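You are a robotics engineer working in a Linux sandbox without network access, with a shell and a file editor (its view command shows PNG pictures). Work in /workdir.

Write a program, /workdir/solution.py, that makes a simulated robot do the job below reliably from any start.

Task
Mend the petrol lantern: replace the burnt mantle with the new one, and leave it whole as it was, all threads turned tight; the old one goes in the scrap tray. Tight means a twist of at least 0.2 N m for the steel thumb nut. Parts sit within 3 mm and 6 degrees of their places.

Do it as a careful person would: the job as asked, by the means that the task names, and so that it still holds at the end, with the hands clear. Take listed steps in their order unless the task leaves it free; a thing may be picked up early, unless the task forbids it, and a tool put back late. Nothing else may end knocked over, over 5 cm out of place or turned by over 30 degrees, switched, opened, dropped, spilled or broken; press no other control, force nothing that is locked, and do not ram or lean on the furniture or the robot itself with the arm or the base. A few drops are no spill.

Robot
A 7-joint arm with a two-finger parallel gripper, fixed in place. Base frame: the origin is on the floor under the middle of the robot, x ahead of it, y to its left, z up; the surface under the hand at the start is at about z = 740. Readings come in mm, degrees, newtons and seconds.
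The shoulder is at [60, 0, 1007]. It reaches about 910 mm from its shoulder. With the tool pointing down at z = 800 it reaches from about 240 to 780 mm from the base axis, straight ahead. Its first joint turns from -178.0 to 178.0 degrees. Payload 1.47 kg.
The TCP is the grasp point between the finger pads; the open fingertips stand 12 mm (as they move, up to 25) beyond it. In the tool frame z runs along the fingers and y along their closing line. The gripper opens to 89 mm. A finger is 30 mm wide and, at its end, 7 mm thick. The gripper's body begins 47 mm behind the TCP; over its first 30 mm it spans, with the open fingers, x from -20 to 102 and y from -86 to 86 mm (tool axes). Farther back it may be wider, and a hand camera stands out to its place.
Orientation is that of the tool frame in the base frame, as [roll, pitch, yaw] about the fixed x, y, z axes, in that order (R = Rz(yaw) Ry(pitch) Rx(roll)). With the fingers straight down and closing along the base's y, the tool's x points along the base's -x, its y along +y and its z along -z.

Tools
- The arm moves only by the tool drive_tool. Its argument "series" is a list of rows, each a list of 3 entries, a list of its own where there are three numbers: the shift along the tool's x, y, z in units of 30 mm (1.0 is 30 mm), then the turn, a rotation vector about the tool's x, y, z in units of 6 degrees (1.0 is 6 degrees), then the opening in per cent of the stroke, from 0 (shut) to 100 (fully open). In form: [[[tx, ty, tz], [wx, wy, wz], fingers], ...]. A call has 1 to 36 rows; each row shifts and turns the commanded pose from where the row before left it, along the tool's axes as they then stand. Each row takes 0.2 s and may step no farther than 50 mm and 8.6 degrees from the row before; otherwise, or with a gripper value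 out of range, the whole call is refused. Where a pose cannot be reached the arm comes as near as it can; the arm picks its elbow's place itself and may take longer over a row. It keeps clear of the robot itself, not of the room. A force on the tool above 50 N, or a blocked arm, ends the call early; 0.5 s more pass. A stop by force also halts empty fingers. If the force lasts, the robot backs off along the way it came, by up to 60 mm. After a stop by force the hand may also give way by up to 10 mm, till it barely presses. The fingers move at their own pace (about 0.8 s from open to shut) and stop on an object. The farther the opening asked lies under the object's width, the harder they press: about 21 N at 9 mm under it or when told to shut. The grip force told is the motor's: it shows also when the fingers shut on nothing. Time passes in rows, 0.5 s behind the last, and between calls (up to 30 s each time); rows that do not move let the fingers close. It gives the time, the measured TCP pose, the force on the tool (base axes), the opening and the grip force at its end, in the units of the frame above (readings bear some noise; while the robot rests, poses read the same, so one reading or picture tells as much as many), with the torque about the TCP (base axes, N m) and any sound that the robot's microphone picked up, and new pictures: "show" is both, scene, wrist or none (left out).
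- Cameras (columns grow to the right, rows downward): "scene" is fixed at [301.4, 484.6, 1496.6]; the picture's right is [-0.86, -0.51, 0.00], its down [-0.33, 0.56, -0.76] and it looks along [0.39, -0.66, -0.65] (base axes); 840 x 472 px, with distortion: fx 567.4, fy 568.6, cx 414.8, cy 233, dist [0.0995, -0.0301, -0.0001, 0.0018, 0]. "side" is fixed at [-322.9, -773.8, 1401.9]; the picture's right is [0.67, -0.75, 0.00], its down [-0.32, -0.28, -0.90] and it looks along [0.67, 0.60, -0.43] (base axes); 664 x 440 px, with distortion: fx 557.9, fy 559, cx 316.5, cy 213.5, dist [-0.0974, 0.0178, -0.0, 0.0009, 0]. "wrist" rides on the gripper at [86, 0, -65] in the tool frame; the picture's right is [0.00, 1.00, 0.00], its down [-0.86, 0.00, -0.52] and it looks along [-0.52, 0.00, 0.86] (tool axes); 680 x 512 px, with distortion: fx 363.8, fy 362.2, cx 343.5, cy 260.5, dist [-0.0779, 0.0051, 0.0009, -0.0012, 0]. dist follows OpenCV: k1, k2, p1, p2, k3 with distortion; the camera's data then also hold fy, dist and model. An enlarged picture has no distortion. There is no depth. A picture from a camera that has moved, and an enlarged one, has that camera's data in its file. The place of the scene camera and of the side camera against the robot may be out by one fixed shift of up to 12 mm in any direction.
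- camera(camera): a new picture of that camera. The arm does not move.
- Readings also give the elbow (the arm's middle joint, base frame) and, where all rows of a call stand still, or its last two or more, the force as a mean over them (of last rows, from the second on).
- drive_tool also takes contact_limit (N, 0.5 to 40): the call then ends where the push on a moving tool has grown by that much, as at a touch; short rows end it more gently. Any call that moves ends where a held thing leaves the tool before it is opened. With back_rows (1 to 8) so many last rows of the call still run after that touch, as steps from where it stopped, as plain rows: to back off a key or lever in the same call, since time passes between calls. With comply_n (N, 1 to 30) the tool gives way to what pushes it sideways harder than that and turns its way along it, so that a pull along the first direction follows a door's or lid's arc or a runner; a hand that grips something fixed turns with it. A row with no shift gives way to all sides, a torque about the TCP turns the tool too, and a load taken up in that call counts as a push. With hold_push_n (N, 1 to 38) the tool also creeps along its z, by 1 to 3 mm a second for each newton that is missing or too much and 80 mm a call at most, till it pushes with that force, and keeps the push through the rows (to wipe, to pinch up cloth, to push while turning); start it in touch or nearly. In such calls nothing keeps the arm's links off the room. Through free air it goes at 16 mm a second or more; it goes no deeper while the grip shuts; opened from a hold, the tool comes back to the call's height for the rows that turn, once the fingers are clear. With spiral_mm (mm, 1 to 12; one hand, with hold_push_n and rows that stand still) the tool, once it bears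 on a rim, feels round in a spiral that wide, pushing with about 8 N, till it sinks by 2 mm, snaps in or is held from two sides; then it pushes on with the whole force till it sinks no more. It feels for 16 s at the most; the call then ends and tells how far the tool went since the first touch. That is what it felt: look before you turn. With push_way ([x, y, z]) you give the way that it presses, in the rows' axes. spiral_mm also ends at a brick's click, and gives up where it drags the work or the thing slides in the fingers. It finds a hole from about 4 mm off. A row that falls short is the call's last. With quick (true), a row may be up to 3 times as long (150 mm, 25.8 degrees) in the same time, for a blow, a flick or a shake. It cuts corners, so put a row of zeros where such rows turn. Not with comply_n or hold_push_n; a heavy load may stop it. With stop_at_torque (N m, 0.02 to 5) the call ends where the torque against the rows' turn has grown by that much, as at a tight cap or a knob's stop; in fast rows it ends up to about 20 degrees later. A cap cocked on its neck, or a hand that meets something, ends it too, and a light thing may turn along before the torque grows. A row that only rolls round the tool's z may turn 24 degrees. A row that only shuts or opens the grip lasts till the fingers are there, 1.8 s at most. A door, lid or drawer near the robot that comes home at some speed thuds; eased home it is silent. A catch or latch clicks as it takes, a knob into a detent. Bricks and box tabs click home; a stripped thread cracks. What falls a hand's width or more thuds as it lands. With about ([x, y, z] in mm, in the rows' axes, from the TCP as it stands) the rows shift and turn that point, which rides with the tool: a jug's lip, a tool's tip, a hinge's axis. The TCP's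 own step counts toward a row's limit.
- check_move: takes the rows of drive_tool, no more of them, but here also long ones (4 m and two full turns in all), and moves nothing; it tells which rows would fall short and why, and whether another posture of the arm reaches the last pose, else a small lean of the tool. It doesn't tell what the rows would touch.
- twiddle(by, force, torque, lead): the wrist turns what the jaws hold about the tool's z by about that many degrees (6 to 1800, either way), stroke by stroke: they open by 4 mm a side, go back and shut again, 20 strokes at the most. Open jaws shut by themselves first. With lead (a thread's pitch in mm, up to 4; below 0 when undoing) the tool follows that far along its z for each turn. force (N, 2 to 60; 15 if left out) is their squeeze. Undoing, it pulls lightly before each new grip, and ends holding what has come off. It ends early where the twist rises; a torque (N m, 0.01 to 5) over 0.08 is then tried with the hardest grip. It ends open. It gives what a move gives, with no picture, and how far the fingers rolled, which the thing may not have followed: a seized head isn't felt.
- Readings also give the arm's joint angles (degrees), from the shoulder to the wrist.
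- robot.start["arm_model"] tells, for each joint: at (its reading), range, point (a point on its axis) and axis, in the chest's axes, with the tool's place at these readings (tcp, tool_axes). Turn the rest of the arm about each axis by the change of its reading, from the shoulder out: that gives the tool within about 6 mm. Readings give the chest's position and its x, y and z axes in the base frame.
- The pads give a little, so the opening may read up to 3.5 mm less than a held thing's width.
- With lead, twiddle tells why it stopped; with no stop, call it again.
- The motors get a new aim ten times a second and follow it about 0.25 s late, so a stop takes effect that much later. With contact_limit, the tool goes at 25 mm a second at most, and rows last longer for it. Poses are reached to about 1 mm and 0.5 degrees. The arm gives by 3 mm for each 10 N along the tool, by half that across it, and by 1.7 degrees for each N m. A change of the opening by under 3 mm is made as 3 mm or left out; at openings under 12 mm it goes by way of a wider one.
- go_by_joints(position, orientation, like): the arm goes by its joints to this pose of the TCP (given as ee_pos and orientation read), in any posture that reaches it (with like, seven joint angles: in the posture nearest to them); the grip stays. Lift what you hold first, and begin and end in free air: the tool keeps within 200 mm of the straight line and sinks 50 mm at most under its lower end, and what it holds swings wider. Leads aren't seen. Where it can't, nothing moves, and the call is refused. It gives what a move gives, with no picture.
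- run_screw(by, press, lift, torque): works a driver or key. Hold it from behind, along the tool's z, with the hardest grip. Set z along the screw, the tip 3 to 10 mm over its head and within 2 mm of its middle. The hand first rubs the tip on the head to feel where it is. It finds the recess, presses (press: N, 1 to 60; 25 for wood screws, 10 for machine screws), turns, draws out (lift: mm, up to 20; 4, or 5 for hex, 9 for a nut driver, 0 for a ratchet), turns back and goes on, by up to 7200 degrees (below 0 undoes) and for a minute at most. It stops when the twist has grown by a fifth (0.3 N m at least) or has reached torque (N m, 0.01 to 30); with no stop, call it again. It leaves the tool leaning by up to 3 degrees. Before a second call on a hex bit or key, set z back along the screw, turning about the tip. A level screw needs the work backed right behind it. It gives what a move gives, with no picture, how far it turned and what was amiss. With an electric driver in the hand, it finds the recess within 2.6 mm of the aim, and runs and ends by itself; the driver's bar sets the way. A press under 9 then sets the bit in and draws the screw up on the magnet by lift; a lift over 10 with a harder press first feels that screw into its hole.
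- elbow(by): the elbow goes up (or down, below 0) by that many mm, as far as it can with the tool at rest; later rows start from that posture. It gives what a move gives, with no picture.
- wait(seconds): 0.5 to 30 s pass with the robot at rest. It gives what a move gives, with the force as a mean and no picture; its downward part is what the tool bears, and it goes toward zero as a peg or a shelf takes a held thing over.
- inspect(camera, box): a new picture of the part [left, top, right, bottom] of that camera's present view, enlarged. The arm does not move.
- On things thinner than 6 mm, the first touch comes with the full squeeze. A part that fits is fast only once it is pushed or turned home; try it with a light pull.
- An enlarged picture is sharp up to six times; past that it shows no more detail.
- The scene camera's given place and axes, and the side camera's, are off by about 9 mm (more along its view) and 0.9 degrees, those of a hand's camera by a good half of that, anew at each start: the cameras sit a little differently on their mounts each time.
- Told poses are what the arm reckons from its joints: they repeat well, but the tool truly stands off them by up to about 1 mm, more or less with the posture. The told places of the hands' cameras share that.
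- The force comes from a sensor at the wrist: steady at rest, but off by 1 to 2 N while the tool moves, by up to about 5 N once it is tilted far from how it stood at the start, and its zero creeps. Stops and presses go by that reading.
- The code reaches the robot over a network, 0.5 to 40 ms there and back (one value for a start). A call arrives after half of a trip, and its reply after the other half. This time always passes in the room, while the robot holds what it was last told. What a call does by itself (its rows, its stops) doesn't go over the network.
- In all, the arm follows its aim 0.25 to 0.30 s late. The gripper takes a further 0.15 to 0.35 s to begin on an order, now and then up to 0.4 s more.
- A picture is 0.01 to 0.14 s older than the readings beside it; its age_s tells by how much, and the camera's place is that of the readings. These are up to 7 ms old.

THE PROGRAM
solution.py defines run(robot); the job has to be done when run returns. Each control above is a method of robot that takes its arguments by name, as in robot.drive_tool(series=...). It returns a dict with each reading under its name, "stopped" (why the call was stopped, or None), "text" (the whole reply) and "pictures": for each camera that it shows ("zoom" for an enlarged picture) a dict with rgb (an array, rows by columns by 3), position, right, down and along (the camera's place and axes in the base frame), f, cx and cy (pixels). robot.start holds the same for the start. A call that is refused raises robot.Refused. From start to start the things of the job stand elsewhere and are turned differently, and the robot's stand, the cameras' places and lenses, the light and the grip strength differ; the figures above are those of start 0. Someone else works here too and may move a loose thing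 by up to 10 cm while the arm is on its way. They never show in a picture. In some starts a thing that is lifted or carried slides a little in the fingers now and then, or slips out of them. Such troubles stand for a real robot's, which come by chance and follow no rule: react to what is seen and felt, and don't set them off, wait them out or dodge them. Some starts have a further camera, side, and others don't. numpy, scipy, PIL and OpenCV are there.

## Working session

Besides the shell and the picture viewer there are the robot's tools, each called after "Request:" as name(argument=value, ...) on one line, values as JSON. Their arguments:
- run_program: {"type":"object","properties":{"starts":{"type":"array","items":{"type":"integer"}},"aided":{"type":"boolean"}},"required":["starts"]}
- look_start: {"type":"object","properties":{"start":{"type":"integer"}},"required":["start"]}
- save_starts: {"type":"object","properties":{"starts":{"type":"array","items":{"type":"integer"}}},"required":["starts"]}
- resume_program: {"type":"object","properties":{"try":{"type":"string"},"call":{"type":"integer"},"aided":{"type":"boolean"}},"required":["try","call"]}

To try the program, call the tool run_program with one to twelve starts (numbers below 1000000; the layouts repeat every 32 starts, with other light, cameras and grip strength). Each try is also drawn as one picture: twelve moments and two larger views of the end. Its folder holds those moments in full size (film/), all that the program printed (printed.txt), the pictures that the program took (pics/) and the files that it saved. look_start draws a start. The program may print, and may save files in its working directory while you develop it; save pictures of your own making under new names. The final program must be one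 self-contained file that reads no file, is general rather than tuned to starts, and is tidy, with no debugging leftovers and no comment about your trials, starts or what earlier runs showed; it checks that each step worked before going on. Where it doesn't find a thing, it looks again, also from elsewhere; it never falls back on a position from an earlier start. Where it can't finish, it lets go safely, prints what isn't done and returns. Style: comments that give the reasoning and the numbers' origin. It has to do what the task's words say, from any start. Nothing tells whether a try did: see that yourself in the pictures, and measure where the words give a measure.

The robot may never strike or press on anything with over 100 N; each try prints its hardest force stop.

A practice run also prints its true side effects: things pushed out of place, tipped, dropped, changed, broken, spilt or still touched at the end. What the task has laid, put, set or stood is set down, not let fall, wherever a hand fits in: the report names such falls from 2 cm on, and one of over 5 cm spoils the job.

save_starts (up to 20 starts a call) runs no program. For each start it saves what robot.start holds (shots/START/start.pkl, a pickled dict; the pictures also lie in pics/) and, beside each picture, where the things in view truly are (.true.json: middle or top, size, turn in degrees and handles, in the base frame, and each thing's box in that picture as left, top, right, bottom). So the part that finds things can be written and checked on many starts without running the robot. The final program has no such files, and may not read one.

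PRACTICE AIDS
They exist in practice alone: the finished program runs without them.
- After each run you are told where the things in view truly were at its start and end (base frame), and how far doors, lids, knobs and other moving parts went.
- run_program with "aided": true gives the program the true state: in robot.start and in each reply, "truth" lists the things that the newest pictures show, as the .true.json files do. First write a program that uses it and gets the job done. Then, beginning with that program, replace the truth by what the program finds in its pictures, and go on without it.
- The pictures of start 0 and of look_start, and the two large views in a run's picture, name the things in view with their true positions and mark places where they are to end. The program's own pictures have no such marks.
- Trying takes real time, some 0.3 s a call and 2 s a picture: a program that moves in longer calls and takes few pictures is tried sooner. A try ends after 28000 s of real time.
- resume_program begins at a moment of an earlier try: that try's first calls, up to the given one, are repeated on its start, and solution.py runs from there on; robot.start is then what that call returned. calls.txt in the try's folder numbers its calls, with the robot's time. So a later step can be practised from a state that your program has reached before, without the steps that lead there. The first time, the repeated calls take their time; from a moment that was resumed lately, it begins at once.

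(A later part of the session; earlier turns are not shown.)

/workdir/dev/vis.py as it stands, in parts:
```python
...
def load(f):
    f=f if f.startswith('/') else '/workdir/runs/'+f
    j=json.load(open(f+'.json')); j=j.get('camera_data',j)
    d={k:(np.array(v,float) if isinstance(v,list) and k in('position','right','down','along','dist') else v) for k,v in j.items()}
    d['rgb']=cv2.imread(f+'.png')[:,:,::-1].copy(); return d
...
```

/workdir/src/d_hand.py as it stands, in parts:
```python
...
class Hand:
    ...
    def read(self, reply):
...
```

```bash
cd /workdir && grep -n "CHOOSE\|seek\|find_dropped" runs/019_start24/trace.txt | grep -v "FIT" | cut -c1-150 | head -60
```

```text
146: 165.0 CHOOSE nut 1.5 of it dislike 1.5 [ 226.4 -524.1  775.6] rel -139 tilt 0 park<take_off
231: 288.2 CHOOSE nut 1.5 of it dislike 1.5 [ 329.63 -409.37  775.83] rel 138 tilt 0 park<take_off
233: 291.0 grip<find_dropped 1  411.6 -518.9 1039.7 / 179.9 0.1 101.0 F 0.1 -0.1 -0.2 M -0.01 w 39.9 q7 -147   
262: 321.7 CHOOSE hood 2.2 of it dislike 2.2 [ 271.04 -375.08  792.  ] rel 31 tilt 0 park<take_off
281: 352.1 CHOOSE globe 3.1 of it dislike 3.1 [ 381.76 -238.72  816.4 ] rel -68 tilt 0 park<take_off
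301: 384.4 CHOOSE burnt mantle 1.7 of it dislike 0.0 [ 496.92 -365.29  788.  ] rel 85 tilt 0 scrap_burnt_mantle
310: 401.9 CHOOSE new mantle 6.0 of it dislike 6.0 [  74.54 -589.98  771.51] rel -53 tilt 0 take_from_table<put_on
327: 421.0 CHOOSE new mantle 2.2 of it dislike 2.2 [ 126.42 -422.21  771.5 ] rel -120 tilt 0 park<put_on
335: 436.3 CHOOSE new mantle 0.2 of it dislike 0.0 [ 115.39 -419.4   769.75] rel 61 tilt 60 take_from_table<put_on
351: 456.3 CHOOSE new mantle 1.0 of it dislike 0.9 [ 116.81 -434.07  779.06] rel -59 tilt 30 park<put_on
359: 474.9 CHOOSE new mantle 0.0 of it dislike 0.0 [ 130.51 -424.37  784.  ] rel -3 tilt 0 take_from_table<put_on
388: 508.9 CHOOSE globe 0.0 of it dislike 0.0 [ 381.04 -239.17  816.  ] rel 1 tilt 0 take_from_table<put_on
416: 541.9 CHOOSE hood 0.2 of it dislike 0.2 [ 270.42 -375.66  792.  ] rel 31 tilt 0 take_from_table<put_on
442: 575.1 CHOOSE nut 0.5 of it dislike 0.5 [ 225.61 -524.69  775.5 ] rel -96 tilt 0 take_from_table<put_on<screw_on
601: 750.1 CHOOSE nut 129.5 of it dislike 10.3 [ 299.31 -531.4   772.19] rel 54 tilt 48 take_from_table<put_on<screw_on
619: 769.2 CHOOSE nut 60.9 of it dislike 0.3 [ 499.68 -364.32  775.51] rel 52 tilt 0 take_from_table<put_on<screw_on
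726: 850.1 CHOOSE nut 1.8 of it dislike 1.8 [ 311.89 -384.36  775.4 ] rel -72 tilt 0 park<put_on<screw_on
734: 864.6 CHOOSE nut 0.2 of it dislike 0.2 [ 312.69 -385.27  775.5 ] rel 45 tilt 0 take_from_table<put_on<screw_on
746: 878.7 CHOOSE nut 0.2 of it dislike 0.2 [ 307.15 -390.11  775.51] rel 46 tilt 0 take_from_table<put_on<screw_on
757: 889.9 CHOOSE nut 0.2 of it dislike 0.2 [ 307.53 -390.    775.51] rel 46 tilt 0 take_from_table<put_on<screw_on
768: 901.1 CHOOSE nut 0.2 of it dislike 0.2 [ 307.17 -389.67  775.51] rel 46 tilt 0 take_from_table<put_on<screw_on
779: 912.4 CHOOSE nut 0.2 of it dislike 0.2 [ 307.41 -389.67  775.51] rel 46 tilt 0 take_from_table<put_on<screw_on
794: 928.4 CHOOSE nut 0.2 of it dislike 0.2 [ 307.11 -389.82  775.51] rel 46 tilt 0 take_from_table<put_on<screw_on
815: 948.9 CHOOSE nut 1.8 of it dislike 1.8 [ 311.37 -384.77  775.29] rel -72 tilt 0 park<put_on<screw_on
823: 962.6 CHOOSE nut 0.2 of it dislike 0.2 [ 312.26 -385.88  775.5 ] rel 45 tilt 0 take_from_table<put_on<screw_on
835: 976.8 CHOOSE nut 0.2 of it dislike 0.2 [ 312.52 -378.55  775.51] rel 44 tilt 0 take_from_table<put_on<screw_on
846: 988.0 CHOOSE nut 0.2 of it dislike 0.2 [ 313.28 -381.84  775.5 ] rel 44 tilt 0 take_from_table<put_on<screw_on
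857: 999.2 CHOOSE nut 0.2 of it dislike 0.2 [ 313.81 -381.6   775.51] rel 44 tilt 0 take_from_table<put_on<screw_on
872:1015.4 CHOOSE nut 0.2 of it dislike 0.2 [ 313.64 -382.1   775.5 ] rel 44 tilt 0 take_from_table<put_on<screw_on
883:1026.7 CHOOSE nut 0.2 of it dislike 0.2 [ 313.38 -381.81  775.51] rel 44 tilt 0 take_from_table<put_on<screw_on
906:1049.9 CHOOSE nut 1.8 of it dislike 1.8 [ 311.88 -384.51  775.48] rel -72 tilt 0 park<put_on<screw_on
914:1063.6 CHOOSE nut 0.2 of it dislike 0.2 [ 313.17 -385.59  775.5 ] rel 45 tilt 0 take_from_table<put_on<screw_on
930:1082.5 CHOOSE nut 0.2 of it dislike 0.2 [ 314.99 -381.91  775.5 ] rel 44 tilt 0 take_from_table<put_on<screw_on
941:1093.9 CHOOSE nut 0.2 of it dislike 0.2 [ 315.22 -381.98  775.51] rel 44 tilt 0 take_from_table<put_on<screw_on
952:1105.2 CHOOSE nut 0.2 of it dislike 0.2 [ 314.56 -381.6   775.51] rel 44 tilt 0 take_from_table<put_on<screw_on
967:1121.1 CHOOSE nut 0.2 of it dislike 0.2 [ 315.05 -382.14  775.5 ] rel 44 tilt 0 take_from_table<put_on<screw_on
982:1137.2 CHOOSE nut 0.2 of it dislike 0.2 [ 314.65 -381.96  775.51] rel 44 tilt 0 take_from_table<put_on<screw_on
1003:1158.3 CHOOSE nut 1.8 of it dislike 1.8 [ 311.82 -384.38  775.39] rel -72 tilt 0 park<put_on<screw_on
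1011:1171.8 CHOOSE nut 0.2 of it dislike 0.2 [ 312.2  -384.98  775.5 ] rel 45 tilt 0 take_from_table<put_on<screw_on
1033:1195.2 CHOOSE nut 1.8 of it dislike 1.8 [ 312.18 -383.76  775.69] rel -72 tilt 0 park<put_on<screw_on
1041:1209.0 CHOOSE nut 0.2 of it dislike 0.2 [ 312.98 -385.1   775.5 ] rel 45 tilt 0 take_from_table<put_on<screw_on
1053:1223.1 CHOOSE nut 0.2 of it dislike 0.2 [ 314.47 -381.19  775.51] rel 44 tilt 0 take_from_table<put_on<screw_on
1064:1234.3 CHOOSE nut 0.2 of it dislike 0.2 [ 314.56 -380.87  775.51] rel 44 tilt 0 take_from_table<put_on<screw_on
1075:1245.6 CHOOSE nut 0.2 of it dislike 0.2 [ 314.01 -380.97  775.51] rel 44 tilt 0 take_from_table<put_on<screw_on
1086:1256.8 CHOOSE nut 0.2 of it dislike 0.2 [ 314.81 -380.65  775.5 ] rel 44 tilt 0 take_from_table<put_on<screw_on
1097:1268.1 CHOOSE nut 0.2 of it dislike 0.2 [ 314.38 -381.6   775.51] rel 44 tilt 0 take_from_table<put_on<screw_on
1108:1279.3 CHOOSE nut 0.2 of it dislike 0.2 [ 313.99 -381.24  775.51] rel 44 tilt 0 take_from_table<put_on<screw_on
1119:1290.6 CHOOSE nut 0.2 of it dislike 0.2 [ 314.33 -381.01  775.51] rel 44 tilt 0 take_from_table<put_on<screw_on
```

```bash
cd /workdir && sed -n 222,246p runs/019_start24/trace.txt | cut -c1-240; grep -o "'out of reach.*" runs/019_start1/trace.txt | head -2 | cut -c1-500; grep -o "'out of reach.*" runs/019_start22/trace.txt | head -2 | cut -c1-500; grep -c "out of reach" runs/019*/trace.txt | tr '\n' ' '; cat dev/arm2.py | head -60
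```

```text
 278.1 roll<centre_on 13  410.9 -518.9 971.7 / -180.0 0.1 171.0 F 0.3 0.0 0.0 M 0.0 w 31.9 q7 130   
 278.1 PIC 35
 278.1 FIT 35 NUT 0.93 [ 411.98 -518.7   937.57] yaw 40.3 lean 0.0 centre_on<unscrew<take_off
 279.4 move<settle 3  412.2 -518.8 973.4 / 180.0 0.1 171.2 F 0.2 -0.1 -0.1 M 0.0 w 31.9 q7 130   
 280.5 grip<close_on 1  412.2 -518.7 973.4 / 180.0 0.1 171.2 F 0.2 0.4 0.0 M -0.01 w 24.4 q7 130   
 283.7 roll<unscrew 13  412.2 -518.5 973.7 / 179.9 0.1 101.2 F 0.0 -0.4 1.9 M 0.0 w 24.4 q7 -145    | nut (412, -518, 947) y-3 t0
 285.4 shift<unscrew 6 [3] 412.0 -518.2 975.9 / 179.9 0.1 101.0 F 0.1 0.0 -0.7 M -0.01 w 24.4 q7 -145    | nut (412, -518, 949) y-3 t0
 287.2 shift<lift_out 6 [12] 411.6 -518.5 988.4 / 179.9 0.1 101.0 F 0.0 -0.2 -0.8 M -0.01 w 24.4 q7 -145    | nut (412, -519, 962) y-3 t0
 288.2 shift<lift_out 2  411.8 -518.8 1002.0 / 179.9 0.1 101.0 F 0.0 0.0 -0.7 M -0.01 w 24.4 q7 -146    | nut (412, -519, 975) y-3 t0
 288.2 CHOOSE nut 1.5 of it dislike 1.5 [ 329.63 -409.37  775.83] rel 138 tilt 0 park<take_off
 289.5 move<rise 2  411.7 -518.9 1039.8 / 179.9 0.1 101.0 F 0.1 -0.2 -0.1 M -0.01 w 0.0 q7 -147 STOP 2: the held thing left the tool; the commande   | nut (412, -519, 947) y1 t0
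 291.0 grip<find_dropped 1  411.6 -518.9 1039.7 / 179.9 0.1 101.0 F 0.1 -0.1 -0.2 M -0.01 w 39.9 q7 -147   
 296.6 move<travel 25  411.6 -518.5 1045.4 / -179.9 -31.1 -56.0 F 0.0 0.0 0.2 M -0.01 w 39.9 q7 2   
 296.6 PIC 36
 296.6 FIT 36 NUT 0.23 [ 389.25 -607.4   739.99] yaw 0.0 lean 0.0 find_on_table<seek<find_dropped
 298.8 move<travel 6  581.8 -519.2 1044.3 / 179.9 -31.1 -44.8 F -0.1 0.1 0.1 M -0.01 w 39.9 q7 8   
 298.8 PIC 37
 298.8 FIT 37 NUT 0.39 [ 484.33 -421.69  740.  ] yaw 0.0 lean 0.0 find_on_table<seek<find_dropped
 300.9 move<travel 6  496.8 -371.7 1045.4 / -179.9 -31.1 -40.5 F -0.1 0.0 0.4 M 0.0 w 39.9 q7 -2   
 300.9 PIC 38
 300.9 FIT 38 NUT 0.39 [ 560.03 -358.96  739.99] yaw 0.0 lean 0.0 find_on_table<seek<find_dropped
 303.0 move<travel 6  326.2 -371.4 1045.7 / 180.0 -21.5 -54.1 F 0.0 -0.3 0.0 M 0.0 w 39.9 q7 -7   
 303.0 PIC 39
 303.0 FIT 39 NUT 0.29 [ 432.79 -374.4   740.  ] yaw 0.0 lean 0.0 find_on_table<seek<find_dropped
 305.2 move<travel 6  241.4 -519.2 1045.2 / 179.9 -30.9 -70.7 F 0.3 0.1 -0.1 M -0.03 w 39.9 q7 -1   
'out of reach, approached as far as the arm can': 'row 5 (row 5: the arm is stretched; short by 9.0 mm and 6.0 degrees)'} 
'out of reach, approached as far as the arm can': 'row 2 (row 2: joint 1 at its end (1 is at the shoulder); short by 6.0 mm and 0.0 degrees)'} 
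'out of reach, approached as far as the arm can': 'row 12 (row 12: joint 6, 7 at its end (1 is at the shoulder); short by 1.0 mm and 5.0 degrees)'}  | new mantle (-2, -503, 1017) y131 t33
'out of reach, approached as far as the arm can': 'row 3 (row 3: joint 5, 6 at its end (1 is at the shoulder); short by 4.0 mm and 5.0 degrees)'}  | new mantle (-5, -504, 1007) y147 t32
runs/019_start1/trace.txt:5 runs/019_start13/trace.txt:1 runs/019_start14/trace.txt:1 runs/019_start18/trace.txt:0 runs/019_start2/trace.txt:1 runs/019_start22/trace.txt:15 runs/019_start24/trace.txt:1 runs/019_start25/trace.txt:0 runs/019_start30/trace.txt:0 runs/019_start37/trace.txt:0 runs/019_start43/trace.txt:4 runs/019_start8/trace.txt:1 import numpy as np, cv2
from scipy.spatial.transform import Rotation
np.set_printoptions(suppress=True,precision=2,linewidth=200)
UP=np.array([0,0,1.]); AXIS=np.array([60.,0.])
def turn(v): return Rotation.from_rotvec(v,degrees=True).as_matrix()
def wrap(a,span=360): return (a+span/2)%span-span/2
def heading(v): return np.degrees(np.arctan2(v[1],v[0]))
def azimuth(p): return heading(np.asarray(p)[:2]-AXIS)
def radius(p): return np.linalg.norm(np.asarray(p)[:2]-AXIS)
def way(a): return np.array([np.cos(np.radians(a)),np.sin(np.radians(a)),0])
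def polar(r,a,z): return np.r_[AXIS,z]+r*way(a)
def tool(yaw,tilt=0): return turn(yaw*UP)@np.diag([1.,-1,-1])@turn([0,tilt,0])
def yaw_of(rot): return heading(rot[:,1])+90
class Hand:
    def __init__(s,robot):
        s.robot=robot; s.jaws=100.; s.read(robot.start)
    def read(s,r):
        s.reply=r
        s.pos=np.array(r['ee_pos'],float); s.rot=Rotation.from_euler('xyz',r['orientation'],degrees=True).as_matrix()
        s.joints=np.array(r['joint angles']); s.width=r['gripper_width']; s.force=np.array(r.get('mean force',r['force'])); s.moment=np.array(r['moment'])
        s.short=any(k.startswith('out of reach') for k in r)
        return r['stopped']
    def row(s,shift=(0,0,0),spin=(0,0,0)):
        return [[float(x)/30 for x in shift],[float(x)/6 for x in spin],s.jaws]
    def drive(s,rows,**k):
        for i in range(0,len(rows),36):
            if s.read(s.robot.drive_tool(series=rows[i:i+36],**k)): return True
        return False
    def path(s,pos,rot,step):
        swing=wrap(yaw_of(rot)-yaw_of(s.rot))
        j7=s.joints[6]+wrap(azimuth(pos)-azimuth(s.pos))-swing
        if abs(j7)>168 and abs(swing)>5: swing+=360*np.sign(j7)
        lean=Rotation.from_matrix(s.rot.T@turn(-swing*UP)@rot).as_rotvec(degrees=True)
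        shift=pos-s.pos
        n=int(max(np.ceil(np.linalg.norm(shift)/step),np.ceil((abs(swing)+np.linalg.norm(lean))/8),1))
        rows=[];now=s.rot
        for i in range(1,n+1):
            nxt=turn(swing*i/n*UP)@s.rot@turn(lean*i/n)
            rows.append(s.row(now.T@shift/n,Rotation.from_matrix(now.T@nxt).as_rotvec(degrees=True))); now=nxt
        return rows
    def move(s,pos,rot=None,step=40,tol=None,**k):
        rot=s.rot if rot is None else rot; pos=np.array(pos,float)
        if s.drive(s.path(pos,rot,step)+[s.row()],**k): return True
        for i in range(3):
            if tol is None or np.linalg.norm(pos-s.pos)<tol: break
            s.drive(s.path(pos,rot,step)+[s.row()])
    def shift(s,d,step=40,**k):
        n=int(np.ceil(np.linalg.norm(d)/step))
        return s.drive([s.row(s.rot.T@np.array(d)/n)]*n+[s.row()],**k)
    def grip(s,mm):
        s.jaws=float(np.clip(mm/.888,0,100)); s.drive([s.row()])
    def zoom(s,pt,half):
        Ct=np.c_[[0,1,0],[-.855,0,-.518],[-.518,0,.855]]
        d=(s.rot@Ct).T@(np.array(pt)-s.pos-s.rot@[86,0,-65]); z=d[2]
        u=343+363*d[0]/z; v=260+363*d[1]/z; h=half*363/z
        return s.robot.inspect(camera='wrist',box=[int(max(0,u-h)),int(max(0,v-h*.75)),int(min(680,u+h)),int(min(512,v+h*.75))])
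```

```bash
cd /workdir && python3 - <<'EOF'
import pickle
d=pickle.load(open('shots/0/start.pkl','rb')); m=d['arm_model']
for k,v in m.items():
    if isinstance(v,list) and isinstance(v[0],dict):
        for j in v: print(j)
    else: print(k,v)
print(d['chest position'],d['chest axes'])
print({k for s in range(32) for k in [str([j['range'] for j in pickle.load(open(f'shots/{s}/start.pkl','rb'))['arm_model']['joints']])]})
EOF
cat > dev/sumry.py <<'EOF'
import sys,re,glob
for d in sorted(sum([glob.glob(f'/workdir/runs/{a}*') for a in sys.argv[1:]],[])):
    L=open(d+'/trace.txt').read().split('\n'); ev=[]; low={}
    for i,l in enumerate(L):
        t=l[:6].strip()
        if 'out of reach' in l: ev.append(f"{t} SHORT {l.split()[1]}")
        if 'left the tool' in l or 'left the' in l: ev.append(f"{t} DROP")
        if 'STOP' in l and not re.search('lower|unscrew|screw_on',l): ev.append(f"{t} stop {l[6:].split()[0]}")
        m=re.search(r'FIT (\d+) (\w+) ([\d.]+) .* lean ([\d.]+) (\S+)',l)
        if m:
            who=m[5].split('<')
            if who[0]=='find_on_table' and float(m[4])>45 and m[2]=='MANTLE' : continue
            if who[0]=='find_on_table' and who[1]=='seek' and who[2]!='find_mantle': ev.append(f"{t} seek {m[2]} p{m[1]} {m[3]}")
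            if who[0]=='measure_held': low.setdefault('ins '+m[2],[]).append(m[3][1:])
            elif float(m[3])<.55: ev.append(f"{t} low {m[2]} p{m[1]} {m[3]} {who[0]}")
        if 'sound' in l: ev.append(t+' '+l[l.index('sound'):][:40])
    print(d.split('/')[-1],'; '.join(ev[:14]),'|',' '.join(k+':'+'/'.join(v[:8]) for k,v in low.items()))
EOF
python3 dev/sumry.py 019
```

```text
at [-23.36, -10.68, -22.24, 88.18, -4.11, 101.72, 133.91]
range [[-175.0, 175.0], [-116.0, 118.0], [-175.0, 175.0], [-3.0, 181.0], [-175.0, 175.0], [-95.0, 178.0], [-175.0, 175.0]]
point [[60.0, 0.0, 0.0], [60.0, 0.0, 0.0], [10.1, 21.5, 287.9], [46.1, -15.6, 296.9], [263.9, -249.8, 442.0], [263.9, -249.8, 442.0], [316.5, -304.5, 345.0]]
axis [[0.0, 0.0, 1.0], [0.3965, 0.918, 0.0], [-0.1701, 0.0735, 0.9827], [0.7085, 0.7023, 0.0701], [0.6792, -0.7054, 0.2026], [0.7204, 0.6936, 0.0], [-0.0004, 0.0004, -1.0]]
slides [False, False, False, False, False, False, False]
tcp [316.5, -304.5, 195.2]
tool_axes [[-1.0, -0.0001, 0.0004], [-0.0001, 1.0, 0.0004], [-0.0004, 0.0004, -1.0]]
[-0.2, -0.0, 1006.8] [[1.0, 0.0, 0.0], [0.0, 1.0, 0.0], [0.0, 0.0, 1.0]]
019_start1 41.3 SHORT move<travel; 421.8 SHORT move<take_from_table; 423.0 SHORT move<settle; 423.8 SHORT move<settle; 424.5 SHORT move<settle | 
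019_start13 38.1 SHORT move<travel | ins MANTLE:.78/.82 ins GLOBE:.51/.56 ins HOOD:.72/.78 ins NUT:.84/.83/.87/.85
019_start14 38.8 SHORT move<travel; 38.8 low MANTLE p11 0.19 find_on_table; 380.5 low MANTLE p38 0.28 find_on_table; 385.3 low MANTLE p39 0.35 find_on_table; 417.0 low MANTLE p41 0.48 find_on_table; 421.8 low MANTLE p42 0.34 find_on_table; 464.0 seek MANTLE p45 0.61; 472.6 low MANTLE p46 0.36 find_on_table; 476.3 low MANTLE p47 0.26 find_on_table; 512.6 low MANTLE p49 0.44 find_on_table; 517.4 low MANTLE p50 0.39 find_on_table | ins MANTLE:.80/.83/.80/.82/.82/.83/.84/.82 ins GLOBE:.62/.58/.63/.40 ins HOOD:.83/.83 ins NUT:.90/.88/.87/.87
019_start18 248.6 low NUT p33 0.28 centre_on; 258.2 low LANTERN p34 0.28 sight_lantern; 269.5 low LANTERN p37 0.47 sight_lantern; 405.6 low MANTLE p43 0.35 find_on_table; 410.4 low MANTLE p44 0.28 find_on_table; 414.5 low MANTLE p45 0.38 measure_grasp; 439.8 low MANTLE p46 0.53 find_on_table; 447.6 seek MANTLE p47 0.45; 447.6 low MANTLE p47 0.45 find_on_table; 459.4 low MANTLE p49 0.32 find_on_table; 491.6 low MANTLE p51 0.39 find_on_table; 495.1 low MANTLE p52 0.42 find_on_table; 810.0 low NUT p88 0.28 find_on_table; 816.6 seek NUT p89 0.80 | ins MANTLE:.74/.77/.68/.77/.73/.76/.73/.80 ins GLOBE:.58/.69 ins HOOD:.69/.62 ins NUT:.82/.85/.78/.86/.69/.85/.88/.87
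019_start2 39.2 SHORT move<travel | ins MANTLE:.65/.64/.69/.69/.69/.64/.69/.70 ins GLOBE:.64/.72 ins HOOD:.20/.38/.35/.52/.43/.50/.45/.61 ins NUT:.82/.55/.83/.84
019_start22 44.2 low MANTLE p11 0.39 find_on_table; 388.8 low MANTLE p38 0.48 find_on_table; 392.5 low MANTLE p39 0.39 find_on_table; 402.2 SHORT move<travel; 403.4 SHORT move<travel; 412.0 SHORT move<settle; 417.7 SHORT move<settle; 418.4 SHORT move<settle; 424.2 SHORT move<settle; 425.6 SHORT move<rise; 431.0 SHORT move<travel; 436.5 SHORT move<travel; 442.4 SHORT move<settle; 449.1 SHORT move<settle | 
019_start24 22.3 SHORT move<travel; 42.9 low MANTLE p11 0.52 find_on_table; 289.5 DROP; 289.5 stop move<rise; 296.6 seek NUT p36 0.23; 296.6 low NUT p36 0.23 find_on_table; 298.8 seek NUT p37 0.39; 298.8 low NUT p37 0.39 find_on_table; 300.9 seek NUT p38 0.39; 300.9 low NUT p38 0.39 find_on_table; 303.0 seek NUT p39 0.29; 303.0 low NUT p39 0.29 find_on_table; 305.2 seek NUT p40 0.29; 305.2 low NUT p40 0.29 find_on_table | ins MANTLE:.11/.72 ins GLOBE:.30/.71 ins HOOD:.65/.66 ins NUT:.83/.84/.41/.42/.38/.36/.39/.36
019_start25  | ins MANTLE:.78/.77/.73/.81 ins GLOBE:.53/.55 ins HOOD:.84/.83 ins NUT:.84/.85/.91/.89/.57/.86
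019_start30 699.1 low LANTERN p66 0.49 sight_lantern; 705.2 low LANTERN p67 0.49 sight_lantern; 711.4 low LANTERN p68 0.52 sight_lantern | ins MANTLE:.78/.85 ins GLOBE:.33/.70 ins HOOD:.70/.71 ins NUT:.82/.79/.80/.81/.79/.77/.82/.82
019_start37 14.5 low LANTERN p6 0.49 find_lantern; 428.9 low GLOBE p42 0.12 find_on_table; 433.0 seek GLOBE p43 0.78 | ins MANTLE:.72/.75 ins GLOBE:.49/.68 ins HOOD:.73/.68 ins NUT:.86/.84/.70/.80
019_start43 295.5 SHORT move<travel; 308.5 SHORT move<rise; 462.1 SHORT move<travel; 475.0 SHORT move<rise | ins MANTLE:.64/.81/.80/.79/.64/.74 ins GLOBE:.52/.67 ins HOOD:.73/.76 ins NUT:.84/.82/.88/.88
019_start8 21.1 SHORT move<travel | ins MANTLE:.76/.72/.73/.74/.75/.74/.72/.70 ins GLOBE:.63/.70 ins HOOD:.70/.70 ins NUT:.83/.70/.81/.81/.60/.86Traceback (most recent call last):
  File "<stdin>", line 8, in <module>
KeyError: 'joints'
```

```bash
cd /workdir; wc -l src/*.py dev/*.py; cat src/a_basics.py src/b_shapes.py
```

```text
   103 src/a_basics.py
   106 src/b_shapes.py
   216 src/c_vision.py
   156 src/d_hand.py
    93 src/e_table.py
   710 src/f_job.py
    56 dev/arm2.py
    22 dev/e1.py
    48 dev/e10.py
    43 dev/e11.py
    39 dev/e2.py
    30 dev/e3.py
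    25 dev/e4.py
    42 dev/e5.py
    21 dev/e6.py
    28 dev/e7.py
    16 dev/e8.py
    28 dev/e9.py
    57 dev/hooks.py
    43 dev/lib0.py
    75 dev/lib1.py
    12 dev/mont.py
    17 dev/ortho.py
    21 dev/ov.py
    35 dev/prof.py
    14 dev/strokes.py
    17 dev/sumry.py
    17 dev/t1.py
    15 dev/t10.py
    15 dev/t11.py
    10 dev/t2.py
    19 dev/t3.py
    32 dev/t4.py
     9 dev/t5.py
    14 dev/t6.py
    18 dev/t7.py
     8 dev/t8.py
    18 dev/t9.py
     8 dev/tq.py
    47 dev/vis.py
  2303 total
import itertools

import cv2
import numpy as np
from scipy.optimize import least_squares
from scipy.spatial.transform import Rotation

# Lengths are in mm, angles in degrees, forces in N, all in the robot's base frame.
TABLE = 740.0                              # height of the table top, as given
SHOULDER = np.array([60.0, 0.0, 1007.0])   # as given; the first joint's axis runs through it
UP = np.array([0.0, 0.0, 1.0])
STROKE = 88.8                              # the jaws' reading when fully open


class Trouble(Exception):
    """A step that did not work and cannot be made good."""


def turn(vector):
    return Rotation.from_rotvec(vector, degrees=True).as_matrix()


def turn_of(matrix):
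    return Rotation.from_matrix(matrix).as_rotvec(degrees=True)


def wrap(angle, span=360):
    return (angle + span / 2) % span - span / 2


def length(v):
    return np.linalg.norm(v, axis=-1)


def unit(v):
    return v / np.maximum(length(v), 1e-9)[..., None]


def way(angle):
    """The level direction with that heading."""
    a = np.radians(angle)
    return np.stack([np.cos(a), np.sin(a), 0 * a], -1)


def heading(v):
    return np.degrees(np.arctan2(v[..., 1], v[..., 0]))


def azimuth(p):
    return heading(p - SHOULDER)


def radius(p):
    return length((p - SHOULDER)[..., :2])


def apart(p, q):
    """Distance as seen from above."""
    return length((p - q)[..., :2])


def at_height(p, z):
    return np.array([p[0], p[1], z])


def polar(r, angle, z):
    return at_height(SHOULDER + r * way(angle), z)


def tool(yaw, tilt=0):
    """Fingers down, camera towards yaw; tilt swings the fingers that way and the camera up."""
    return turn(yaw * UP) @ np.diag([1.0, -1.0, -1.0]) @ turn([0, tilt, 0])


def tool_yaw(rot):
    return heading(rot[:, 1]) + 90


class Pose:
    """A place and an orientation; a part's z axis is its axis of turning."""

    def __init__(self, pos, rot=np.eye(3)):
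        self.pos, self.rot = np.array(pos, float), rot

    def __matmul__(self, other):
        return Pose(self.apply(other.pos), self.rot @ other.rot)

    def apply(self, points):
        return self.pos + points @ self.rot.T

    def inverse(self):
        return Pose(-self.pos @ self.rot, self.rot.T)

    def shifted(self, by):
        return Pose(self.pos + by, self.rot)

    @property
    def yaw(self):
        return heading(self.rot[:, 0])

    @property
    def lean(self):
        return np.degrees(np.arccos(np.clip(self.rot[2, 2], -1, 1)))


# ---------------------------------------------------------------- the parts' shapes

class Shape:
    """Turned bodies and straight edges; tells which edges a camera would see.

    A body is (x offset, profile, indices of sharp corners); a profile lists (radius, height)
    from the bottom up.
    """

    def __init__(self, bodies, lines=(), glass=False):
        self.bodies = [(np.array([x, 0.0, 0.0]), np.array(p, float), s) for x, p, s in bodies]
        self.lines = np.array(lines, float).reshape(-1, 2, 3)
        self.glass = glass

    def edges(self, eye, spacing):
        """Points on the visible edges and the edges' directions, in the part's frame."""
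        points, tangents = [], []

        def add_line(a, b):
            n = max(1, int(length(b - a) / spacing))
            points.append(a + (np.arange(n)[:, None] + 0.5) / n * (b - a))
            tangents.append(np.tile(unit(b - a), (n, 1)))

        for middle, profile, sharp in self.bodies:
            e = eye - middle
            normals = np.diff(profile, axis=0)[:, ::-1] * [1, -1]
            for i, (r, z) in enumerate(profile):
                if r == 0:
                    continue
                angles = np.linspace(0, 360, int(np.clip(6.3 * r / spacing, 16, 90)), endpoint=False)
                out = way(angles)
                facing = [(out @ e - r) * nr + (e[2] - z) * nz > 0
                          for nr, nz in normals[max(i - 1, 0):i + 1]]
                shown = facing[0] | facing[-1] | self.glass if i in sharp else facing[0] ^ facing[-1]
                points.append(middle + r * out[shown] + z * UP)
                tangents.append(way(angles[shown] + 90))
            # A cone's outline is made of the two lines along which its face is seen edge on.
            for a, b, (nr, nz) in zip(profile, profile[1:], normals):
                cos = (a[0] - nz * (e[2] - a[1]) / nr) / max(length(e[:2]), 1e-6) if nr else 2
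                if abs(cos) < 1:
                    for out in way(heading(e) + np.degrees(np.arccos(cos)) * np.array([-1, 1])):
                        add_line(middle + a[0] * out + a[1] * UP, middle + b[0] * out + b[1] * UP)
        for a, b in self.lines:
            add_line(a, b)
        points, tangents = np.vstack(points), np.vstack(tangents)
        seen = np.ones(len(points), bool) if self.glass else ~self.hides(points, eye)
        return points[seen], tangents[seen]

    def hides(self, points, eye):
        """Whether the way from each point to the eye leads through one of the bodies."""
        steps = np.r_[1:12:1.5, 12:150:3]
        ray = points[:, None] + unit(eye - points)[:, None] * steps[:, None]
        hidden = np.zeros(len(points), bool)
        for middle, profile, _ in self.bodies:
            wall = np.interp(ray[..., 2], profile[:, 1], profile[:, 0], left=0, right=0)
            hidden |= (apart(ray, middle) < wall - 0.3).any(1)
        return hidden


def ear(side, z):
    corners = [(side * x, y, z) for x, y in ((39, -13), (66, -13), (66, 13), (39, 13))]
    return list(zip(corners, corners[1:]))


def raised(profile, by):
    return [(r, z + by) for r, z in profile]


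# The sizes were measured in close-ups of the parts. Each part's origin is the middle of its
# foot. The lantern's x axis runs through its two posts, which end in M6 studs.
POST_X, PLATE_Z, BURNER_Z, HOOD_Z, NUT_Z, STUD_Z = 53.0, 105, 119, 189, 192, 206
NUT_BODY = [(6.75, 0), (6.75, 7), (12.5, 7.5), (12.5, 17.3), (11.9, 18), (3.3, 18)], (2, 3, 4, 5)
HOOD_BODY = [(41, 0), (41, 4.4), (16.8, 19), (16.8, 40), (21, 40), (21, 43.2), (14, 46.5),
             (0, 48)], (1, 2, 5)
MANTLE_BODY = [(10.5, 0), (10.5, 10.4), (13, 15.3), (13, 36), (11, 41.8), (6.3, 45), (0, 46)], (0, 1)
EAR_HOLE = [(3.7, 3), (3.6, 3)], (1,)
PLATE = [(59.8, 101), (59.8, PLATE_Z), (0, PLATE_Z)], (1,)
RING = [(33.4, PLATE_Z), (33.4, 112), (30, 112)], (1, 2)
PIN = [(10.9, PLATE_Z), (10.9, 117.7), (10, BURNER_Z), (5.4, BURNER_Z), (5.4, 139.3), (4, 141),
       (0, 141)], (1, 4, 5)
POST = [(5.5, PLATE_Z), (5.5, 187.3), (4, HOOD_Z), (0, HOOD_Z)], (1, 2)
STUD = [(3, NUT_Z), (3, 204.4), (2, STUD_Z), (0, STUD_Z)], (2,)

NUT = Shape([(0, *NUT_BODY)])
HOOD = Shape([(0, *HOOD_BODY), (-POST_X, *EAR_HOLE), (POST_X, *EAR_HOLE)], ear(-1, 3) + ear(1, 3))
GLOBE = Shape([(0, [(29, 0), (29, 82), (26, 82)], (0, 1, 2))], glass=True)
MANTLE = Shape([(0, *MANTLE_BODY)])


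def lantern_shape(hood, nut_sides, mantle):
    """The lantern as it looks with these parts on it; the glass is too faint to count."""
    bodies, lines = [(0, *PLATE)], []
    for side in (-1, 1):
        bodies.append((side * POST_X, raised(NUT_BODY[0], NUT_Z), NUT_BODY[1]) if side in nut_sides
                      else (side * POST_X, *STUD))
        if hood:
            lines += ear(side, NUT_Z)
        else:
            bodies.append((side * POST_X, *POST))
    if hood:
        bodies.append((0, raised(HOOD_BODY[0], HOOD_Z), HOOD_BODY[1]))
    else:
        bodies += [(0, *RING), (0, raised(MANTLE_BODY[0], BURNER_Z), ()) if mantle else (0, *PIN)]
    return Shape(bodies, lines)
```

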